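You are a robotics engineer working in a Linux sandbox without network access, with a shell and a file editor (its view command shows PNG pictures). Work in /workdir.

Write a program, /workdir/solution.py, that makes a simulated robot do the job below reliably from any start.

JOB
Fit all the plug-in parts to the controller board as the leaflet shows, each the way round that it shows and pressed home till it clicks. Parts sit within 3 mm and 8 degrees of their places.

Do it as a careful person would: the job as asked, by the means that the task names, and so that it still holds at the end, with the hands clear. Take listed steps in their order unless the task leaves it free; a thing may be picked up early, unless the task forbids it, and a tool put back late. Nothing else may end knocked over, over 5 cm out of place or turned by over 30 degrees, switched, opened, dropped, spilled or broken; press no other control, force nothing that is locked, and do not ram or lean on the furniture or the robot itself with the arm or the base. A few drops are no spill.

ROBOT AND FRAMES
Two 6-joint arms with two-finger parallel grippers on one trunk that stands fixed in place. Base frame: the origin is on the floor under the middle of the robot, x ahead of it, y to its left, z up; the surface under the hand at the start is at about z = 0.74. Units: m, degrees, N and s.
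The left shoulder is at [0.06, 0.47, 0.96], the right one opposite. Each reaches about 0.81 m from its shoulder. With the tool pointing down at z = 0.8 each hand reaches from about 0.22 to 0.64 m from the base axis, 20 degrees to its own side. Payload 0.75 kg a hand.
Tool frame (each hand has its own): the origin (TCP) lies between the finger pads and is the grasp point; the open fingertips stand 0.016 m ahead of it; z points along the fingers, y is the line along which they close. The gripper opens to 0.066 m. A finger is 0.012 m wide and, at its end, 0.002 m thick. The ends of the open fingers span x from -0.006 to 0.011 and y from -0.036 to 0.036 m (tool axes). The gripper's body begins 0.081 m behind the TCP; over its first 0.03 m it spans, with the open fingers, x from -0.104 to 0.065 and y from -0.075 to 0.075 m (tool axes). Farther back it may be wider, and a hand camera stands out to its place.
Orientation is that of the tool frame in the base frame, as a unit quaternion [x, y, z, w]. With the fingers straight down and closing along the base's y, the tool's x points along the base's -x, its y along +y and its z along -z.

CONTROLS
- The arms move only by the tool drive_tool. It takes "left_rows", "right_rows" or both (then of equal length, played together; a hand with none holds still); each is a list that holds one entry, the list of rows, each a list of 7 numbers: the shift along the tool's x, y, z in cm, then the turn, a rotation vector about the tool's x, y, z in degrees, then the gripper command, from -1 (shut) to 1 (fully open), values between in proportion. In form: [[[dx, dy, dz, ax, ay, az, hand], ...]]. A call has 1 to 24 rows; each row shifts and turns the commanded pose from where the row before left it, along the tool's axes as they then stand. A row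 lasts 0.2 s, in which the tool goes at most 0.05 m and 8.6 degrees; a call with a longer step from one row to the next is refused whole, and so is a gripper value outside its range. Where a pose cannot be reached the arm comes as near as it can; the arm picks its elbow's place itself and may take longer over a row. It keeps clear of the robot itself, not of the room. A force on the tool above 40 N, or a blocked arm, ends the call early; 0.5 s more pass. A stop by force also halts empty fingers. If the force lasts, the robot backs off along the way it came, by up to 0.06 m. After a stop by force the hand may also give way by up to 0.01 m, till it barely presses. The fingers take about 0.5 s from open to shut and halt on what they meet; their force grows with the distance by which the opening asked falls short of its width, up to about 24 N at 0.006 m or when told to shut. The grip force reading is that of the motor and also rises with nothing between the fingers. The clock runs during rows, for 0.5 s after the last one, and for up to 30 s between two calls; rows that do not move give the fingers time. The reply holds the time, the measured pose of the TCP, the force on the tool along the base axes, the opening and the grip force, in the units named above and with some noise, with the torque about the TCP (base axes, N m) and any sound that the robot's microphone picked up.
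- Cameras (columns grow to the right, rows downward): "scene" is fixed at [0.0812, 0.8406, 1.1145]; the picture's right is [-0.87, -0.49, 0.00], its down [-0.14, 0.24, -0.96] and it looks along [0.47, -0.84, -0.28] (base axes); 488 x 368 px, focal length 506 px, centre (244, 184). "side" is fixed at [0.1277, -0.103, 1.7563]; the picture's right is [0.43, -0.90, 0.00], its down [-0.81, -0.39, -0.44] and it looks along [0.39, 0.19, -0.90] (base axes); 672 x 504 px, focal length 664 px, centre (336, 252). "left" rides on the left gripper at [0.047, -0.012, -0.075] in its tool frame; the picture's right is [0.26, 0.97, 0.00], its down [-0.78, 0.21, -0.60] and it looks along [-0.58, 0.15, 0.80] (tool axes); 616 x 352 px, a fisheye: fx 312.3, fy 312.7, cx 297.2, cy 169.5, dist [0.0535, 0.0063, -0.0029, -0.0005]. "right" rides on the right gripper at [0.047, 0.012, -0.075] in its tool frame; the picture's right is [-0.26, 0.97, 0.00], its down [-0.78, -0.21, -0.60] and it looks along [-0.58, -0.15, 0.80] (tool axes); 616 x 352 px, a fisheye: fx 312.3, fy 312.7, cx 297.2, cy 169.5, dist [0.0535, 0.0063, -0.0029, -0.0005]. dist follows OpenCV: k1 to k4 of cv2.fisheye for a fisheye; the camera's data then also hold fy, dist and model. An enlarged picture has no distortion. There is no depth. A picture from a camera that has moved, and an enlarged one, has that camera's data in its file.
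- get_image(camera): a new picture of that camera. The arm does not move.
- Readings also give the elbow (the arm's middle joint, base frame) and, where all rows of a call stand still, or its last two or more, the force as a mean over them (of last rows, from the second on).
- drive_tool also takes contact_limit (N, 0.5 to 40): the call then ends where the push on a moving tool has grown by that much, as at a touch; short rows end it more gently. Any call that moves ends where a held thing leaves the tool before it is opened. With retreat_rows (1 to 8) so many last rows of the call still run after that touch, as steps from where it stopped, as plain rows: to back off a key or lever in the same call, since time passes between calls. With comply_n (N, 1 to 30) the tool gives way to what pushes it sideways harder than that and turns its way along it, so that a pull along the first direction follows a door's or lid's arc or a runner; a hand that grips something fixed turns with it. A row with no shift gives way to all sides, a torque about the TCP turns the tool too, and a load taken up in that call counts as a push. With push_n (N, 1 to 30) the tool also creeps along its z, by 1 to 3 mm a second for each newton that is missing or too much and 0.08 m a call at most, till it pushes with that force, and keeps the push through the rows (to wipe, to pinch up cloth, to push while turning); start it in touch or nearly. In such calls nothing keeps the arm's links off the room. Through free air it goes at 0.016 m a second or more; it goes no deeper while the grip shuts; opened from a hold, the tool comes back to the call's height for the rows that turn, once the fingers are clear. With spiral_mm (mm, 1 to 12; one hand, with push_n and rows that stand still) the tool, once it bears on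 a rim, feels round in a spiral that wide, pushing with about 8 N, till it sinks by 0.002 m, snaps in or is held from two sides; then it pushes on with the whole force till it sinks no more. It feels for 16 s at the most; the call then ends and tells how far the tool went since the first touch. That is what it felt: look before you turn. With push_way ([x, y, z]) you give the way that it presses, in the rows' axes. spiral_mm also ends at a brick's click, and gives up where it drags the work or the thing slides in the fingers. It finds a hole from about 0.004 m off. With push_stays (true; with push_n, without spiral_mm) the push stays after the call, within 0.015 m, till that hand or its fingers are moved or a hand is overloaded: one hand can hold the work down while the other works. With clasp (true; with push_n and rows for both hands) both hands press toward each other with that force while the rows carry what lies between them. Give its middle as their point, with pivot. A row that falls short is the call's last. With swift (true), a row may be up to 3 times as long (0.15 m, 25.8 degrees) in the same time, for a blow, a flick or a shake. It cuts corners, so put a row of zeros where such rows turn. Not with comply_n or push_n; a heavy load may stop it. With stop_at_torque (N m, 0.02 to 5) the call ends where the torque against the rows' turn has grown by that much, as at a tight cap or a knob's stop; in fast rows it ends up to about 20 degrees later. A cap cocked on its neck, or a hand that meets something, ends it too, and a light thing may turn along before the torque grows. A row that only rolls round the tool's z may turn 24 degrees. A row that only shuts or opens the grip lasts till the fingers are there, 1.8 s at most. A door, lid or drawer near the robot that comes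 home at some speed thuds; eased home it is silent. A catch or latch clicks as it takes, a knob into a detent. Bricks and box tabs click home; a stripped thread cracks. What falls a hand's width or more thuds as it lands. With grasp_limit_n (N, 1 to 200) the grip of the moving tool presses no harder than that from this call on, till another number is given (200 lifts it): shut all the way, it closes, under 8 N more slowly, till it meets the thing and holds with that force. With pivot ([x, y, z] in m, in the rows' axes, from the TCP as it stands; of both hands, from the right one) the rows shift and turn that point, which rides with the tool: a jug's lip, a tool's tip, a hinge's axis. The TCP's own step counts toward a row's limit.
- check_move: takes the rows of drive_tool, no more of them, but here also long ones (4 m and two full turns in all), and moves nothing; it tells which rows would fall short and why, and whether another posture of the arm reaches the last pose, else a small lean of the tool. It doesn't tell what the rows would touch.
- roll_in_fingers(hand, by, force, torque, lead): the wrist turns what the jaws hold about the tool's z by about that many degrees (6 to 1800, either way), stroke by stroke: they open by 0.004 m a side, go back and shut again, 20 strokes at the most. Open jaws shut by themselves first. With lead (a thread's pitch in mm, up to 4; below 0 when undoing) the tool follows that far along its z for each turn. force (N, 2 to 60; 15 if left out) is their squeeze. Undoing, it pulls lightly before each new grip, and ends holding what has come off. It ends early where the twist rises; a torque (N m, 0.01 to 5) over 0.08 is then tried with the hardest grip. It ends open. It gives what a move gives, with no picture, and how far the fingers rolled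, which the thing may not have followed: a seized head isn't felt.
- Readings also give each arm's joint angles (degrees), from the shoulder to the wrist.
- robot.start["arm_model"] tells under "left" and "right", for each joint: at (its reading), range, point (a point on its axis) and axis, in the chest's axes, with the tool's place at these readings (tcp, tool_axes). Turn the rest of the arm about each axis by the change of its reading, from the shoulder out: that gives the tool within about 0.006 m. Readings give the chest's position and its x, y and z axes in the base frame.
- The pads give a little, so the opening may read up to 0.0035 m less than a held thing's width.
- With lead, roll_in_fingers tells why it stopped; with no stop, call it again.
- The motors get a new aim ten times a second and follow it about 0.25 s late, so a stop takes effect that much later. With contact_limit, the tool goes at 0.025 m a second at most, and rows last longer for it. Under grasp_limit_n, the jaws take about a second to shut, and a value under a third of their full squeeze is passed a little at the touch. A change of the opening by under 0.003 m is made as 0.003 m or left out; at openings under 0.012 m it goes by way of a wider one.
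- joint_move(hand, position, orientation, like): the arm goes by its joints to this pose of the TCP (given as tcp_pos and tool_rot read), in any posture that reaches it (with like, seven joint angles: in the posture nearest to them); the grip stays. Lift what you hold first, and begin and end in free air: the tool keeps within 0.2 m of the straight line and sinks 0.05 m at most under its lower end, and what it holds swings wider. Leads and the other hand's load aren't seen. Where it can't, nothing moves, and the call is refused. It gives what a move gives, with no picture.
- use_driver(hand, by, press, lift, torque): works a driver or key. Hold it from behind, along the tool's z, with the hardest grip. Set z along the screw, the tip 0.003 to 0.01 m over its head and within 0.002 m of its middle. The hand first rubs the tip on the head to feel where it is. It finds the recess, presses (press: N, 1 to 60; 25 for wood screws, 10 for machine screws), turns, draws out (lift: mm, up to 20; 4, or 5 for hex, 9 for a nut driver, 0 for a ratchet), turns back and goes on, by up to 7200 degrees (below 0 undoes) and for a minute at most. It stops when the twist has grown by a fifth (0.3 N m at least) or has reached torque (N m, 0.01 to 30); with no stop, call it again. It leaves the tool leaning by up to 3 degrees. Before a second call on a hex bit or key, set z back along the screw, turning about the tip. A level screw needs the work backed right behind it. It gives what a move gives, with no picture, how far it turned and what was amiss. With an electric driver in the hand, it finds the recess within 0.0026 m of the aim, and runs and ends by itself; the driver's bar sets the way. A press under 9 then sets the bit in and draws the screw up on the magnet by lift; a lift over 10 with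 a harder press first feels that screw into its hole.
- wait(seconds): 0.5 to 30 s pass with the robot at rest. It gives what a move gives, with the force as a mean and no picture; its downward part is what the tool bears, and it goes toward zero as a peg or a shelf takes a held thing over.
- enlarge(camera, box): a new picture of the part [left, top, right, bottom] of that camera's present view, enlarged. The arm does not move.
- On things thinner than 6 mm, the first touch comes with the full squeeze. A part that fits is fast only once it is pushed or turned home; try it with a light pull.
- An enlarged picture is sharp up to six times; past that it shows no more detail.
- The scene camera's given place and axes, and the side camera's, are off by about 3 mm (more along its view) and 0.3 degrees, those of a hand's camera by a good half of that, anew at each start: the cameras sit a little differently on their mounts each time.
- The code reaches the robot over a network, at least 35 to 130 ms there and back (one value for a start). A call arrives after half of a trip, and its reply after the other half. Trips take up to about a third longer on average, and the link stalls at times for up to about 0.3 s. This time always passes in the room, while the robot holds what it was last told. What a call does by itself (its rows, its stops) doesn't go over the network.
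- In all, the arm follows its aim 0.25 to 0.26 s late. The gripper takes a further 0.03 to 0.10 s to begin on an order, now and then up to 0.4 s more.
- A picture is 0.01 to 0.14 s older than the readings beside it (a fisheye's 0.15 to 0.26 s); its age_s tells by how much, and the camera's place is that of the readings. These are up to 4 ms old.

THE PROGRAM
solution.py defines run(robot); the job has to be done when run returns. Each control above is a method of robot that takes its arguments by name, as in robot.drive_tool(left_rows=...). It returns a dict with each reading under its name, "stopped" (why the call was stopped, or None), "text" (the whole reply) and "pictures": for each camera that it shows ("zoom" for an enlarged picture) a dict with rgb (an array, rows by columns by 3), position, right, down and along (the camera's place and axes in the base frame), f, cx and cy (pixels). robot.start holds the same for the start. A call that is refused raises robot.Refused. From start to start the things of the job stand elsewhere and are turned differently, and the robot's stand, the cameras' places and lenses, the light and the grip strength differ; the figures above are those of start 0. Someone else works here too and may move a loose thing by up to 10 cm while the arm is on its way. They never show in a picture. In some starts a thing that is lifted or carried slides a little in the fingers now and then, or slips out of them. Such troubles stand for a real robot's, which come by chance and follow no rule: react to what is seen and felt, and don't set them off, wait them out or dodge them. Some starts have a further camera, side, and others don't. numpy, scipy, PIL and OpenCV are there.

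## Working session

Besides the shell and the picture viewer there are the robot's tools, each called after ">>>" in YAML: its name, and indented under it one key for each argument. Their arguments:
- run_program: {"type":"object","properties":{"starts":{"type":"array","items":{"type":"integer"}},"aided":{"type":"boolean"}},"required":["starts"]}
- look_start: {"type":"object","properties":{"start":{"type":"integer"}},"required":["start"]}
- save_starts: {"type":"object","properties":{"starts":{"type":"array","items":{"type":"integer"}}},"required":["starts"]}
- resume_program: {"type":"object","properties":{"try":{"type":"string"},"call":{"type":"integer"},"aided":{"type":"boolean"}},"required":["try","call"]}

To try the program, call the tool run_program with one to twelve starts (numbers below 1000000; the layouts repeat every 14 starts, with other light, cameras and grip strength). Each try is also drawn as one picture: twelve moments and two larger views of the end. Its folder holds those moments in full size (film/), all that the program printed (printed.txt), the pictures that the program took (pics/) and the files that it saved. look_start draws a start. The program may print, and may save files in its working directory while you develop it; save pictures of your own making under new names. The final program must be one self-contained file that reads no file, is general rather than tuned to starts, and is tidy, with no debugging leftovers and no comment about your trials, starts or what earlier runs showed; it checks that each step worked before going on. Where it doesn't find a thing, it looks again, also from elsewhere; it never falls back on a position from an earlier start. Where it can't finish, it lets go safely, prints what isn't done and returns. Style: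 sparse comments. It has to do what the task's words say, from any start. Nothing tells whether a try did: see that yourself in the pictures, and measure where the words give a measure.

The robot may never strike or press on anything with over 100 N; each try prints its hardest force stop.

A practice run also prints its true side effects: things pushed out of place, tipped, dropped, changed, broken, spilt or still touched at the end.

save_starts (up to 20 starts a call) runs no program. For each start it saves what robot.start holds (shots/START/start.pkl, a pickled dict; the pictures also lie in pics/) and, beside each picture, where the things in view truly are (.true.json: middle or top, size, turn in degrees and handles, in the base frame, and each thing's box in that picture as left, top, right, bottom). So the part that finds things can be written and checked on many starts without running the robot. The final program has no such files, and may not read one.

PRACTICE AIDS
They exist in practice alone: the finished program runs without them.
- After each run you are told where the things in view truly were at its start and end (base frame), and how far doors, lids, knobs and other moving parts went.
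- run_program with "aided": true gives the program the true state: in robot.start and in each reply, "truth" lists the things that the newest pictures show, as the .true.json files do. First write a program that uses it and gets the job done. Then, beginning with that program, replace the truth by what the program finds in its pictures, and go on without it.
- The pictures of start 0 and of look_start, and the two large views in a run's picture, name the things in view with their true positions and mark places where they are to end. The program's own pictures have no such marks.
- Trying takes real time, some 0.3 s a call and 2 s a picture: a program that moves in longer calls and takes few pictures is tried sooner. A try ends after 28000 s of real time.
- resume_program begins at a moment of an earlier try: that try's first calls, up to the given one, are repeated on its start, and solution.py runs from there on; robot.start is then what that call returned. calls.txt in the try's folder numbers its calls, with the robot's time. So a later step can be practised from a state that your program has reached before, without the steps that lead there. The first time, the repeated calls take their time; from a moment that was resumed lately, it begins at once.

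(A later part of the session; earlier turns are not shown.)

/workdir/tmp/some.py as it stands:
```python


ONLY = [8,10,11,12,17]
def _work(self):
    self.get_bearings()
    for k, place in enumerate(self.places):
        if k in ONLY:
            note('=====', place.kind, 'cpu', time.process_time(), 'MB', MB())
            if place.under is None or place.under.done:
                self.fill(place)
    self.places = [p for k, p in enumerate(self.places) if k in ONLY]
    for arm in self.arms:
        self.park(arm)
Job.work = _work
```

```bash
cd /workdir; ls; wc -l src/*.py; cat mk.sh mks.sh; cat exp/devlog.py; cat exp/some.py
```

```text
__pycache__
dev.py
exp
lint.py
mk.sh
mks.sh
mont.py
pics
runs
shots
solution.py
src
start0
sub.py
tmp
   279 src/arm.py
   169 src/base.py
    75 src/hand.py
   419 src/job.py
   103 src/models.py
   268 src/plan.py
   190 src/search.py
   174 src/table.py
   285 src/vision.py
   253 src/work.py
  2215 total
#!/bin/bash
cd /workdir; cat src/base.py src/vision.py src/models.py src/search.py src/hand.py src/arm.py src/plan.py src/table.py src/work.py src/job.py "$@" > /workdir/solution.py && python3 -m py_compile /workdir/solution.py
#!/bin/bash
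# mks.sh "[indexes]" [extra]: dev build that fits only these places
cd /workdir; printf "$(cat exp/some.py)\n" "$1" > tmp/some.py; shift; ./mk.sh exp/devlog.py tmp/some.py "$@"


import pickle, time, traceback, os
np.set_printoptions(precision=2, suppress=True, linewidth=200)
LOG, OUT, NOW = [], open('out.txt', 'w', buffering=1), [0.0]
NAME = {id(BOARD): 'board', **{id(s): k for k, s in SHAPES.items()}}
f1 = lambda a: ' '.join('%.1f' % x for x in a)
def out(*a): OUT.write('%6.1f ' % NOW[0] + ' '.join('%.2f' % x if isinstance(x, (float, np.floating)) else str(x) for x in a) + '\n')
def rel(S, T): D = inv(S) @ T; return f1(np.concatenate([D[:3, 3] * 1e3, rotvec(D) / RAD]))
def dump(d):
    with open('log.pk', 'ab') as f: pickle.dump(d, f)
def trace(tag, view, items=(), *notes, **more):
    NOW.append(0); out('#%d' % (len(NOW) - 2), tag, view.arm.name, *notes)
    rgb = view.raw
    dump(dict(kind='pic', tag=tag, jpg=cv2.imencode('.jpg', rgb, [1, 95])[1], f=view.f, c=view.centre, pose=view.pose.copy(), tool=view.arm.pose,
              width=view.arm.width, arm=view.arm.name, items=[(NAME.get(id(s)), T) for s, T in items], t=NOW[0], notes=notes, **more))
_read = Arm.read
def _r(s, reply):
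    _read(s, reply); NOW[0] = reply['time']
    if reply.get('stopped') or reply.get('heard'): out('!!', s.name, reply.get('heard'), (reply.get('stopped') or '')[:150])
    extra = ' | '.join(l for l in reply['text'].split('\n') if l and 'joints allow' not in l and not l.startswith(('time', 'left_', 'right_', 'chest', 'heard', 'truth')))
    if extra and not reply.get('stopped') and extra[:25] not in TEXTS[-1:]: TEXTS.append(extra[:25]); out('TEXT', s.name, extra[:300])
TEXTS = []
Arm.read = _r
_vinit = View.__init__
def _v(s, rgb, *a): _vinit(s, rgb, *a); s.raw = rgb
View.__init__ = _v
note = out
def _radial(s, v):
    o = unit((s.goal - s.arm.chain.shoulder) * (X + Y)); return np.array([o, np.cross(Z, o), Z]) @ np.array(v) * 1e3
Press.radial = _radial
_trace = trace
def trace(tag, views, *a, **k):
    for v in views if isinstance(views, list) else [views]: _trace(tag, v, *a, **k)
import resource
MB = lambda: resource.getrusage(resource.RUSAGE_SELF).ru_maxrss // 1024
_run = run
def run(robot):
    try: _run(robot)
    except Exception: out(traceback.format_exc()); print(traceback.format_exc()[-600:])
    out('END cpu', time.process_time(), 'MB', MB())


ONLY = %s
def _work(self):
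    self.get_bearings()
    for k, place in enumerate(self.places):
        if k in ONLY:
            note('=====', place.kind, 'cpu', time.process_time(), 'MB', MB())
            if place.under is None or place.under.done:
                self.fill(place)
    self.places = [p for k, p in enumerate(self.places) if k in ONLY]
    for arm in self.arms:
        self.park(arm)
Job.work = _work
```

```bash
cd /workdir; cat src/job.py
```

```text
# ---------------------------------------------------------------- the job

class Job(Workplace):
    def __init__(self, robot):
        super().__init__(robot)
        self.place = self.route = None
        self.holder = self.held = self.span = None
        self.strikes, self.luck = 0, np.random.default_rng(0)

    @property
    def shape(self):
        return SHAPES[self.place.kind]

    @property
    def part(self):
        return self.holder.pose @ self.held

    def tool_for(self, pose, rise=0.0):
        return shifted(pose @ inv(self.held), rise * Z)

    def hold(self, arm, pose):
        self.holder, self.held = arm, inv(arm.pose) @ pose
        arm.load = apply(self.held, self.shape.hull)

    def let_go(self, arm, opening):
        arm.work_jaws(opening)
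        arm.load = arm.load[:0]
        if arm is self.holder:
            self.holder = None

    def close_on(self, arm, pose, width):
        arm.work_jaws(0)
        arm.play([arm.aim])
        note('grip', width * 1e3, arm.width * 1e3)
        if not -0.0045 < arm.width - width < 0.003 or arm.width < 0.001:
            arm.work_jaws(opened(width))
            raise Setback('the fingers did not close on it')
        middle = apply(inv(arm.pose) @ pose, self.route.grasps.pinches[0].middle)
        self.hold(arm, shifted(pose, -middle[1] * arm.pose[:3, 1]))
        self.span, self.strikes = width, 0

    def see_held(self, views, others=()):
        """Measure how the part lies in the fingers; False if the pictures don't tell."""
        kind, tool, middle = self.place.kind, self.holder.pose, apply(self.part, self.shape.middle)
        others = self.hands() + list(others)
        spread = loose(0.003, 8) if len(views) > 1 else across(middle - views[0].eye, 0.003, 6)
        seen = Sighting(views, kind, self.part, spread, others).refined()
        if seen.score < 0.65:
            slid = [twist(np.r_[shift * tool[:3, 2], turn * RAD * tool[:3, 1]], apply(tool, TIP)) @ self.part
                    for shift in (0, 0.004) for turn in (0, -15, 15, -32, 32)]
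            seen = best_of([Sighting(views, kind, T, spread, others) for T in slid], 2)
        if len(views) > 1:
            if seen.score < 0.55:
                seen = max(seen, locate(views, kind, middle, middle[2], others), key=lambda s: s.evidence)
            seen = seen.or_turned(0.04)
        pose = self.place.nearest(seen.pose, self.part)
        trace('held', views, [(self.shape, pose)], seen.edges, seen.score, int(seen.evidence), rel(self.part, pose), 'w', self.holder.width * 1e3, prior=self.part, part=kind, hands=[(a.pose, a.width, a.side) for a in self.arms], board=self.cal.board)
        if seen.score > 0.4:
            self.hold(self.holder, pose)
        return seen.score > 0.4

    def glance(self):
        return self.see_held([self.holder.look(apply(self.part, self.shape.middle), 0.034)])

    def whims(self):
        """After failures, other grasps get their chance."""
        groups = self.route.grasps.group
        return self.luck.random(groups.max() + 1)[groups] * min(self.place.failures, 4) * 0.6

    def choose_pick(self, seen, shadow):
        """The arm, the part's turn, the grasp and the jaws' width for the cheapest way from where the part lies to its place."""
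        route, g, turns, whims, options = self.route, self.route.grasps, self.place.turns, self.whims(), []
        for wary, thorough, enough in ((True, False, 3), (False, False, 3.5), (True, True, 5), (False, True, np.inf)):
            heights = self.with_board(self.chart.heights(wary, shadow))
            if 'fuse' in seen.kind and seen.pose[2, 2] > 0.9 and seen.middle[2] < MAT_TOP + 0.02:
                heights.add_shape(SHAPES['stand'], shifted(seen.pose, -0.002 * Z))
            for arm in self.arms:
                costs = route.costs(arm, seen.pose @ turns, g.tools, opened(g.width), heights)
                cost, i = route.first_grasp(arm, costs.min(0) + whims, thorough)
                options.append((cost + 1.5 * (not wary), arm, turns[costs[:, i].argmin()], g.tools[i], g.width[i]))
            best = min(options, key=lambda o: o[0])
            note('pick', *['%s %.1f' % (o[1].name, o[0]) for o in options[-2:]])
            if best[0] < enough + 0.5 * self.place.failures:
                return best[1:]
        raise Setback('no way to take it')

    def pick(self, seen):
        shadow = self.chart.shadow(seen)
        arm, turn, grasp, width = self.choose_pick(seen, shadow)
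        seen.pose = seen.pose @ turn
        tool = seen.pose @ grasp
        up = unit(Z - tool[2, 1] * tool[:3, 1])
        note('grasp', arm.name, width * 1e3, 'tilt', np.arccos(-tool[2, 2]) / RAD, 'in part', np.arccos(-grasp[2, 2]) / RAD, 'up', f1(seen.pose[2, :3]), 'q', f1(arm.chain.ik(tool) / RAD))
        self.hints = [seen.middle]
        arm.set_jaws(opened(width, 0.022))
        self.go_alone(arm, shifted(tool, 0.04 * Z - 0.01 * tool[:3, 2]))
        arm.line(shifted(tool, 0.024 * up), 0.01, 2)
        view = arm.look(seen.middle, 0.04)
        again = Sighting([view], seen.kind, seen.pose, across(seen.middle - view.eye, 0.002, 0.15), self.hands() + seen.others).refined()
        trace('hover', view, [(self.shape, again.pose)], again.edges, again.score, rel(seen.pose, again.pose))
        if again.score < 0.55 * seen.score and self.place.failures % 3 < 2:
            raise Setback('it is no longer there')
        pose = self.place.nearest(again.pose, seen.pose) if again.score > 0.55 * seen.score else seen.pose
        tool = pose @ grasp
        arm.set_jaws(opened(width))
        arm.line(shifted(tool, 0.014 * up), 0.005, 2)
        arm.line(shifted(tool, 0.0007 * up), 0.004, 2)
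        miss = arm.settle(tool, 0.001)
        note('settled', miss * 1e3, rel(tool, arm.pose))
        if miss > 0.003:
            raise Setback('the fingers did not get to it')
        self.close_on(arm, pose, width)
        arm.line(shifted(arm.pose, 0.045 * Z), 0.008, 2)
        if arm.pose[2, 3] < tool[2, 3] + 0.015 or not self.glance():
            arm.line(tool, 0.008, 2)
            self.let_go(arm, opened(width))
            raise Setback('it did not come up as it should')
        self.chart.merit[shadow], self.hints = 0, []
        self.take_stock()

    def hand_over(self, pose, grasp, width):
        giver, taker = self.holder, self.other(self.holder)
        self.go_alone(giver, pose)
        giver.settle(pose, 0.003, tries=1)
        expected = self.part
        taker.set_jaws(opened(width))
        self.travel(taker, taker.chain.ik(expected @ grasp @ frame(None, -0.06 * Z)))
        taker.line(expected @ grasp @ frame(None, -0.028 * Z), 0.01, 2)
        views = [arm.look(apply(expected, self.shape.middle), 0.04) for arm in (giver, taker)]
        if not self.see_held(views):
            raise Setback('it cannot be made out in the fingers')
        part, (off, turned) = self.part, gap(expected, self.part)
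        if off > 0.006 or turned > 12 * RAD:
            taker.line(taker.pose @ frame(None, -0.04 * Z))
            return
        middle = apply(part, self.shape.middle)
        again = Sighting(views[1:], self.place.kind, part, across(middle - views[1].eye, 0.001, 0.15), self.hands(), (1, 1, 0), 400)
        note('offer', again.score, rel(part, again.pose))
        part = again.pose if again.score > 0.5 else part
        taker.line(part @ grasp @ frame(None, -0.01 * Z), 0.005, 1)
        taker.line(part @ grasp, 0.004, 2)
        miss = taker.settle(part @ grasp, 0.001)
        note('settled', miss * 1e3, rel(part @ grasp, taker.pose))
        giver_opening = opened(self.span, 0.006)
        self.close_on(taker, part, width)
        self.let_go(giver, giver_opening)
        giver.line(giver.pose @ frame(None, -0.06 * Z), 0.008)
        self.park(giver)
        taker.play([taker.aim])
        self.glance()

    def bring(self):
        """Take the held part on toward its place: into it, into the other hand, or to a stop on the table."""
        route, place = self.route, self.place
        for passes in range(5):
            state = self.holder, self.held, self.span
            direct, turn = route.seat_for(*state)
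            direct -= place.regrips
            note('direct', self.holder.name, direct)
            if direct > 3.5:
                (stop, pose), (over, plan) = route.stop_for(*state), route.handover(*state, self.whims())
                note('stop', stop, 'across', over)
                if over < min(direct, stop) and passes < 3:
                    self.hand_over(*plan)
                    continue
                if stop < direct or direct == np.inf:
                    place.regrips += 1
                    return self.put_down(pose if stop < np.inf else None)
            if self.insert(self.seat(place) @ turn):
                return
        raise Setback('it does not lie well in the fingers')

    def post_watcher(self):
        """Bring the free hand's camera to where it sees the held part across the holder's line of sight."""
        point = apply(self.part, self.shape.middle)
        own, others = unit(point - apply(self.holder.pose, self.holder.eye)), self.fixtures()
        others = [(hand_shape(self.span, self.holder.side), self.holder.pose)] + others[:1] + \
            [(shape, T) for shape, T in others[1:] if np.linalg.norm(T[:3, 3] - point) < 0.07]
        pts = apply(self.part, self.shape.middle + np.stack(combinations(*np.outer(self.shape.size, [-0.5, 0, 0.5])), 1))

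        def ray_cost(rays):
            bins, index = np.unique(np.round(rays * 6), axis=0, return_inverse=True)
            hidden = np.array([1 - in_sight(point - 0.18 * unit(ray), pts, others).mean() for ray in bins])
            return 6 * hidden[index.ravel()] + 5 * (rays @ own) ** 2 + ((np.arcsin(-rays[:, 2]) / RAD - 40) / 25) ** 2

        self.take_viewpoint(self.other(self.holder), point, 0.15, ray_cost)

    def gauge(self):
        """Measure the held part against the board, with both cameras."""
        point = apply(self.part, self.shape.middle * [1, 1, 0]) - 0.004 * Z
        views = [arm.look(point, 0.047) for arm in (self.holder, self.other(self.holder))]
        for view in views:
            self.register(view, self.hands() + self.fixtures()[1:] + [(self.shape, self.part)])
        if not self.see_held(views, self.fixtures()):
            raise Setback('it cannot be made out in the fingers')

    def lie(self, pose):
        """How a part lies to its seat: its foot's distance from the seat's upright, its height, tilt and turn (degrees)."""
        T = inv(self.seat(self.place))
        T = self.place.nearest(T @ pose, np.eye(4))
        turn = rotvec(T) / RAD
        return np.hypot(*T[:2, 3]), T[2, 3], np.hypot(*turn[:2]), abs(turn[2])

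    def has_entered(self, pose):
        off, height, tilt, turn = self.lie(pose)
        return off < 0.0013 and height < max(self.place.depth - 0.0012, 0.0022) and tilt < 9 and turn < 5

    def drive_in(self, seat, aside):
        """Set the part on the socket's rim, drag it outward under a light push till it sinks, and push it home."""
        arm, depth = self.holder, self.place.depth
        outward = unit((seat[:3, 3] - arm.chain.shoulder) * (X + Y))
        above = shifted(self.tool_for(seat, depth + 0.004), aside - 0.0014 * outward)
        arm.line(above, 0.003)
        note('above', rel(above @ self.held, self.part))
        arm.settle(above, 0.002, 0.8, 2)
        note('above', rel(above @ self.held, self.part))
        press = Press(arm, self.part[:3, 3], seat[:3, 3])
        press.step(7, aside - 0.001 * outward, 0)
        for _ in range(9):
            if press.miss[2] < depth - 0.001 or press.miss[2] < depth + 0.0006 and np.linalg.norm(press.off(aside)) < 0.0003:
                break
            press.step(7, aside)
        for force in (11, 15, 19, 23, 27):
            if press.clicked or press.stopped or force > 15 and not self.has_entered(self.part):
                break
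            press.step(force, aside * (force < 15), 0.4)
        arm.ease()
        return press.clicked

    def insert(self, seat):
        """Put the held part into its socket and let go. False if it turns out to lie otherwise in the fingers than planned."""
        arm, place = self.holder, self.place
        self.go_alone(arm, self.tool_for(seat, place.depth + 0.04))
        note('insert', arm.name, 'tilt', np.arccos(-arm.pose[2, 2]) / RAD, 'q', f1(arm.chain.ik(seat @ inv(self.held)) / RAD))
        arm.line(self.tool_for(seat, place.depth + 0.013), 0.01, 2)
        self.post_watcher()
        for attempt in range(4):
            before = self.held
            self.gauge()
            off, turned = gap(before, self.held)
            if turned > 40 * RAD or not self.route.fits(arm, seat, self.held, self.span):
                arm.line(shifted(arm.pose, 0.03 * Z))
                return False
            if off < 0.004 and turned < 8 * RAD:
                place.clicked = self.drive_in(seat, self.luck.normal(0, 0.0003 * min(attempt + self.strikes, 2), 3) * (X + Y))
                if not place.clicked:
                    self.gauge()
                note('after', place.clicked, rel(seat, self.part))
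                if place.clicked or self.has_entered(self.part):
                    return self.release()
                arm.line(shifted(arm.pose, 0.008 * Z), 0.004, 0)
            arm.line(self.tool_for(seat, place.depth + 0.01), 0.005, 2)
        raise Setback('it does not go in')

    def release(self):
        arm, place = self.holder, self.place
        self.let_go(arm, opened(self.span, 0.005))
        place.filled, place.pokes = True, 0
        arm.line(shifted(arm.pose, 0.035 * Z), 0.008, 2)
        self.take_stock()
        if place.clicked:
            view = self.other(arm).look(apply(self.seat(place), self.shape.middle), 0.047)
            self.register(view, self.hands() + self.fixtures()[1:])
            place.done = self.sits(place, view)
        return True

    def sits(self, place, view):
        """Whether the picture shows the part at its seat."""
        seat = self.seat(place)
        seen = Sighting([view], place.kind, seat, across(seat[:3, 3] - view.eye, 0.001, 0.3), self.hands() + self.fixtures(place), (2, 1, 0), 300)
        trace('sits', view, [(SHAPES[place.kind], seen.pose)], seen.edges, seen.score, rel(seat, seen.pose))
        return seen.edges > 0.35 and gap(seat, seen.pose)[0] < 0.0013

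    def examine(self):
        """A sighting of the part that was left at the place, from three sides, if it is there."""
        place, seat = self.place, self.seat(self.place)
        point, others = apply(seat, self.shape.middle), self.fixtures(place)
        views = self.look_aslant(point, 30 * place.pokes) + [self.look_at(point, 0.14, 0.05, 10)]
        for view in views:
            self.register(view, self.fixtures()[1:])
        seen = best_of([Sighting(views, place.kind, shifted(seat, h * Z), loose(0.002, 6), others) for h in (0, 0.003, 0.006)], 2)
        trace('examine', views, [(self.shape, seen.pose)], seen.edges, seen.score, rel(seat, seen.pose))
        return seen if seen.score > 0.55 else self.identify(views, place.kind, point + 0.003 * Z, others)

    def poke(self, seen):
        """Press the part home with the shut fingertips."""
        top, home = apply(self.place.nearest(seen.pose, self.seat(self.place)), self.place.top), apply(self.seat(self.place), self.place.top)
        arm, tool = pressing_pose(self.arms, home, self.heights)
        note('poke', arm.name, 'tilt', np.arccos(-tool[2, 2]) / RAD, 'q', f1(arm.chain.ik(tool) / RAD))
        start = shifted(tool, top - home + 0.004 * Z)
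        arm.set_jaws(0)
        self.go_alone(arm, shifted(start, 0.03 * Z))
        arm.line(start, 0.008, 2)
        arm.settle(start, 0.001, tries=2)
        press = Press(arm, apply(arm.pose @ inv(tool), home), home)
        press.step(7, (top - home) * (X + Y), 0)
        for force in (10, 14, 18, 22, 26, 30, 33, 36, 50)[:8 + self.place.pokes]:
            if press.clicked or press.stopped or np.linalg.norm(press.off(0)) > 0.006:
                break
            press.step(force, gain=0.4)
        arm.ease()
        arm.line(shifted(arm.pose, 0.035 * Z), 0.01)
        self.place.clicked |= press.clicked
        self.place.pokes += 1

    def finish(self):
        """See to a part that was left at its place: press it home, or take it up again."""
        place, seen = self.place, self.examine()
        if seen:
            off, height, tilt, turn = self.lie(seen.pose)
            if (place.clicked or place.pokes > 1) and max(off, abs(height)) < 0.0008 + 0.0007 * place.clicked and max(tilt, turn) < 4:
                place.done = True
                return
            if self.has_entered(seen.pose) and place.pokes < 3:
                self.poke(seen)
                return
        place.filled = place.clicked = False
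        place.failures += 1
        place.trouble = 'it did not stay straight in its socket'
        self.take_stock()
        self.route = Route(self.arms, place, self.cal.board, self.heights)
        if seen:
            self.pick(seen)
        else:
            self.search_board(place.kind)

    def free_spot(self):
        """A pose for the held part on a free spot of the mat, whichever way up."""
        arm, hull = self.holder, apply(self.held, self.shape.hull)
        x, y, aside, tilt, roll = combinations(np.arange(-0.09, 0.06, 0.03), np.arange(0.05, 0.33, 0.03) * arm.side,
                                               np.arange(-90, 91, 45) * RAD, np.arange(0, 50, 15) * RAD, np.arange(0, 360, 45) * RAD)
        axes, spots = pointing(aside - 0.5 * arm.side, tilt, roll), apply(self.chart.mat, np.stack([x, y, 0 * x], 1))
        lowest = (axes[:, 2] @ np.concatenate([hull, finger_points(0.04) + 0.002 * Z]).T).min(1)
        tools = frame(axes, spots - np.outer(lowest, Z))
        cost = pose_costs(arm, tools, opened(self.span), self.heights) - 2 * (axes @ self.held[:3, 2])[:, 2]
        return tools[np.argmin(cost + 100 * (self.heights.at(spots, 30) - MAT_TOP))] @ self.held

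    def put_down(self, pose=None):
        arm, pose = self.holder, self.free_spot() if pose is None else pose
        self.go_alone(arm, self.tool_for(pose, 0.035))
        before = self.held
        if self.glance() and gap(before, self.held)[1] > 10 * RAD:
            pose = self.free_spot()
            self.go_alone(arm, self.tool_for(pose, 0.035))
        arm.line(self.tool_for(pose, 0.006), 0.008, 2)
        arm.line(self.tool_for(pose, -0.0015), 0.002, 2)
        note('down', rel(pose, self.part))
        arm.ease()
        self.hints = [apply(self.part, self.shape.middle)]
        self.let_go(arm, opened(self.span))
        arm.line(shifted(arm.pose, 0.04 * Z), 0.008)

    def recover(self):
        """After a setback: take the push off, get clear, and look for the part if it has left the fingers."""
        fell = None
        self.strikes += 1
        for arm in sorted(self.arms, key=lambda arm: arm is self.holder):
            arm.ease()
            if arm is self.holder and arm.width < 0.4 * self.span:
                fell = np.r_[self.part[:2, 3], MAT_TOP]
                self.let_go(arm, opened(self.span))
            if np.abs(arm.q - arm.home).max() > 8 * RAD:
                way = -arm.pose[:3, 2] if self.holder is self.other(arm) else Z
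                arm.play(arm.straight(arm.pose, shifted(arm.pose, 0.05 * way), 0.008))
        if fell is not None:
            note('FELL', f1(fell * 1e3))
            self.scan(fell)
            self.take_stock()
            if np.linalg.norm(fell - self.cal.board[:3, 3]) < 0.22:
                self.search_board(self.place.kind)

    def advance(self):
        if self.place.filled:
            return self.finish()
        self.route = Route(self.arms, self.place, self.cal.board, self.heights)
        if self.holder is None:
            self.pick(self.find(self.place.kind))
        if self.strikes > 1:
            return self.put_down()
        return self.bring()

    def fill(self, place):
        self.place, self.hints, shaken = place, [], False
        while not place.done and place.failures + place.regrips < 14:
            try:
                if shaken:
                    self.recover()
                shaken = False
                self.advance()
            except Setback as trouble:
                note('SETBACK', trouble)
                place.trouble, shaken = str(trouble), True
                place.failures += 14 if isinstance(trouble, Missing) else 1
        if shaken:
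            self.recover()
        if self.holder:
            self.put_down()

    def work(self):
        self.get_bearings()
        for place in self.places:
            note('=====', place.kind, 'cpu', time.process_time(), 'MB', MB())
            if place.under is None or place.under.done:
                self.fill(place)
        for arm in self.arms:
            self.park(arm)


def run(robot):
    job = Job(robot)
    try:
        job.work()
    except Setback as trouble:
        print('Stopped:', trouble)
    for place in job.places:
        if not place.done:
            print('Not done: %s (%s)' % (place.kind, place.trouble))
```

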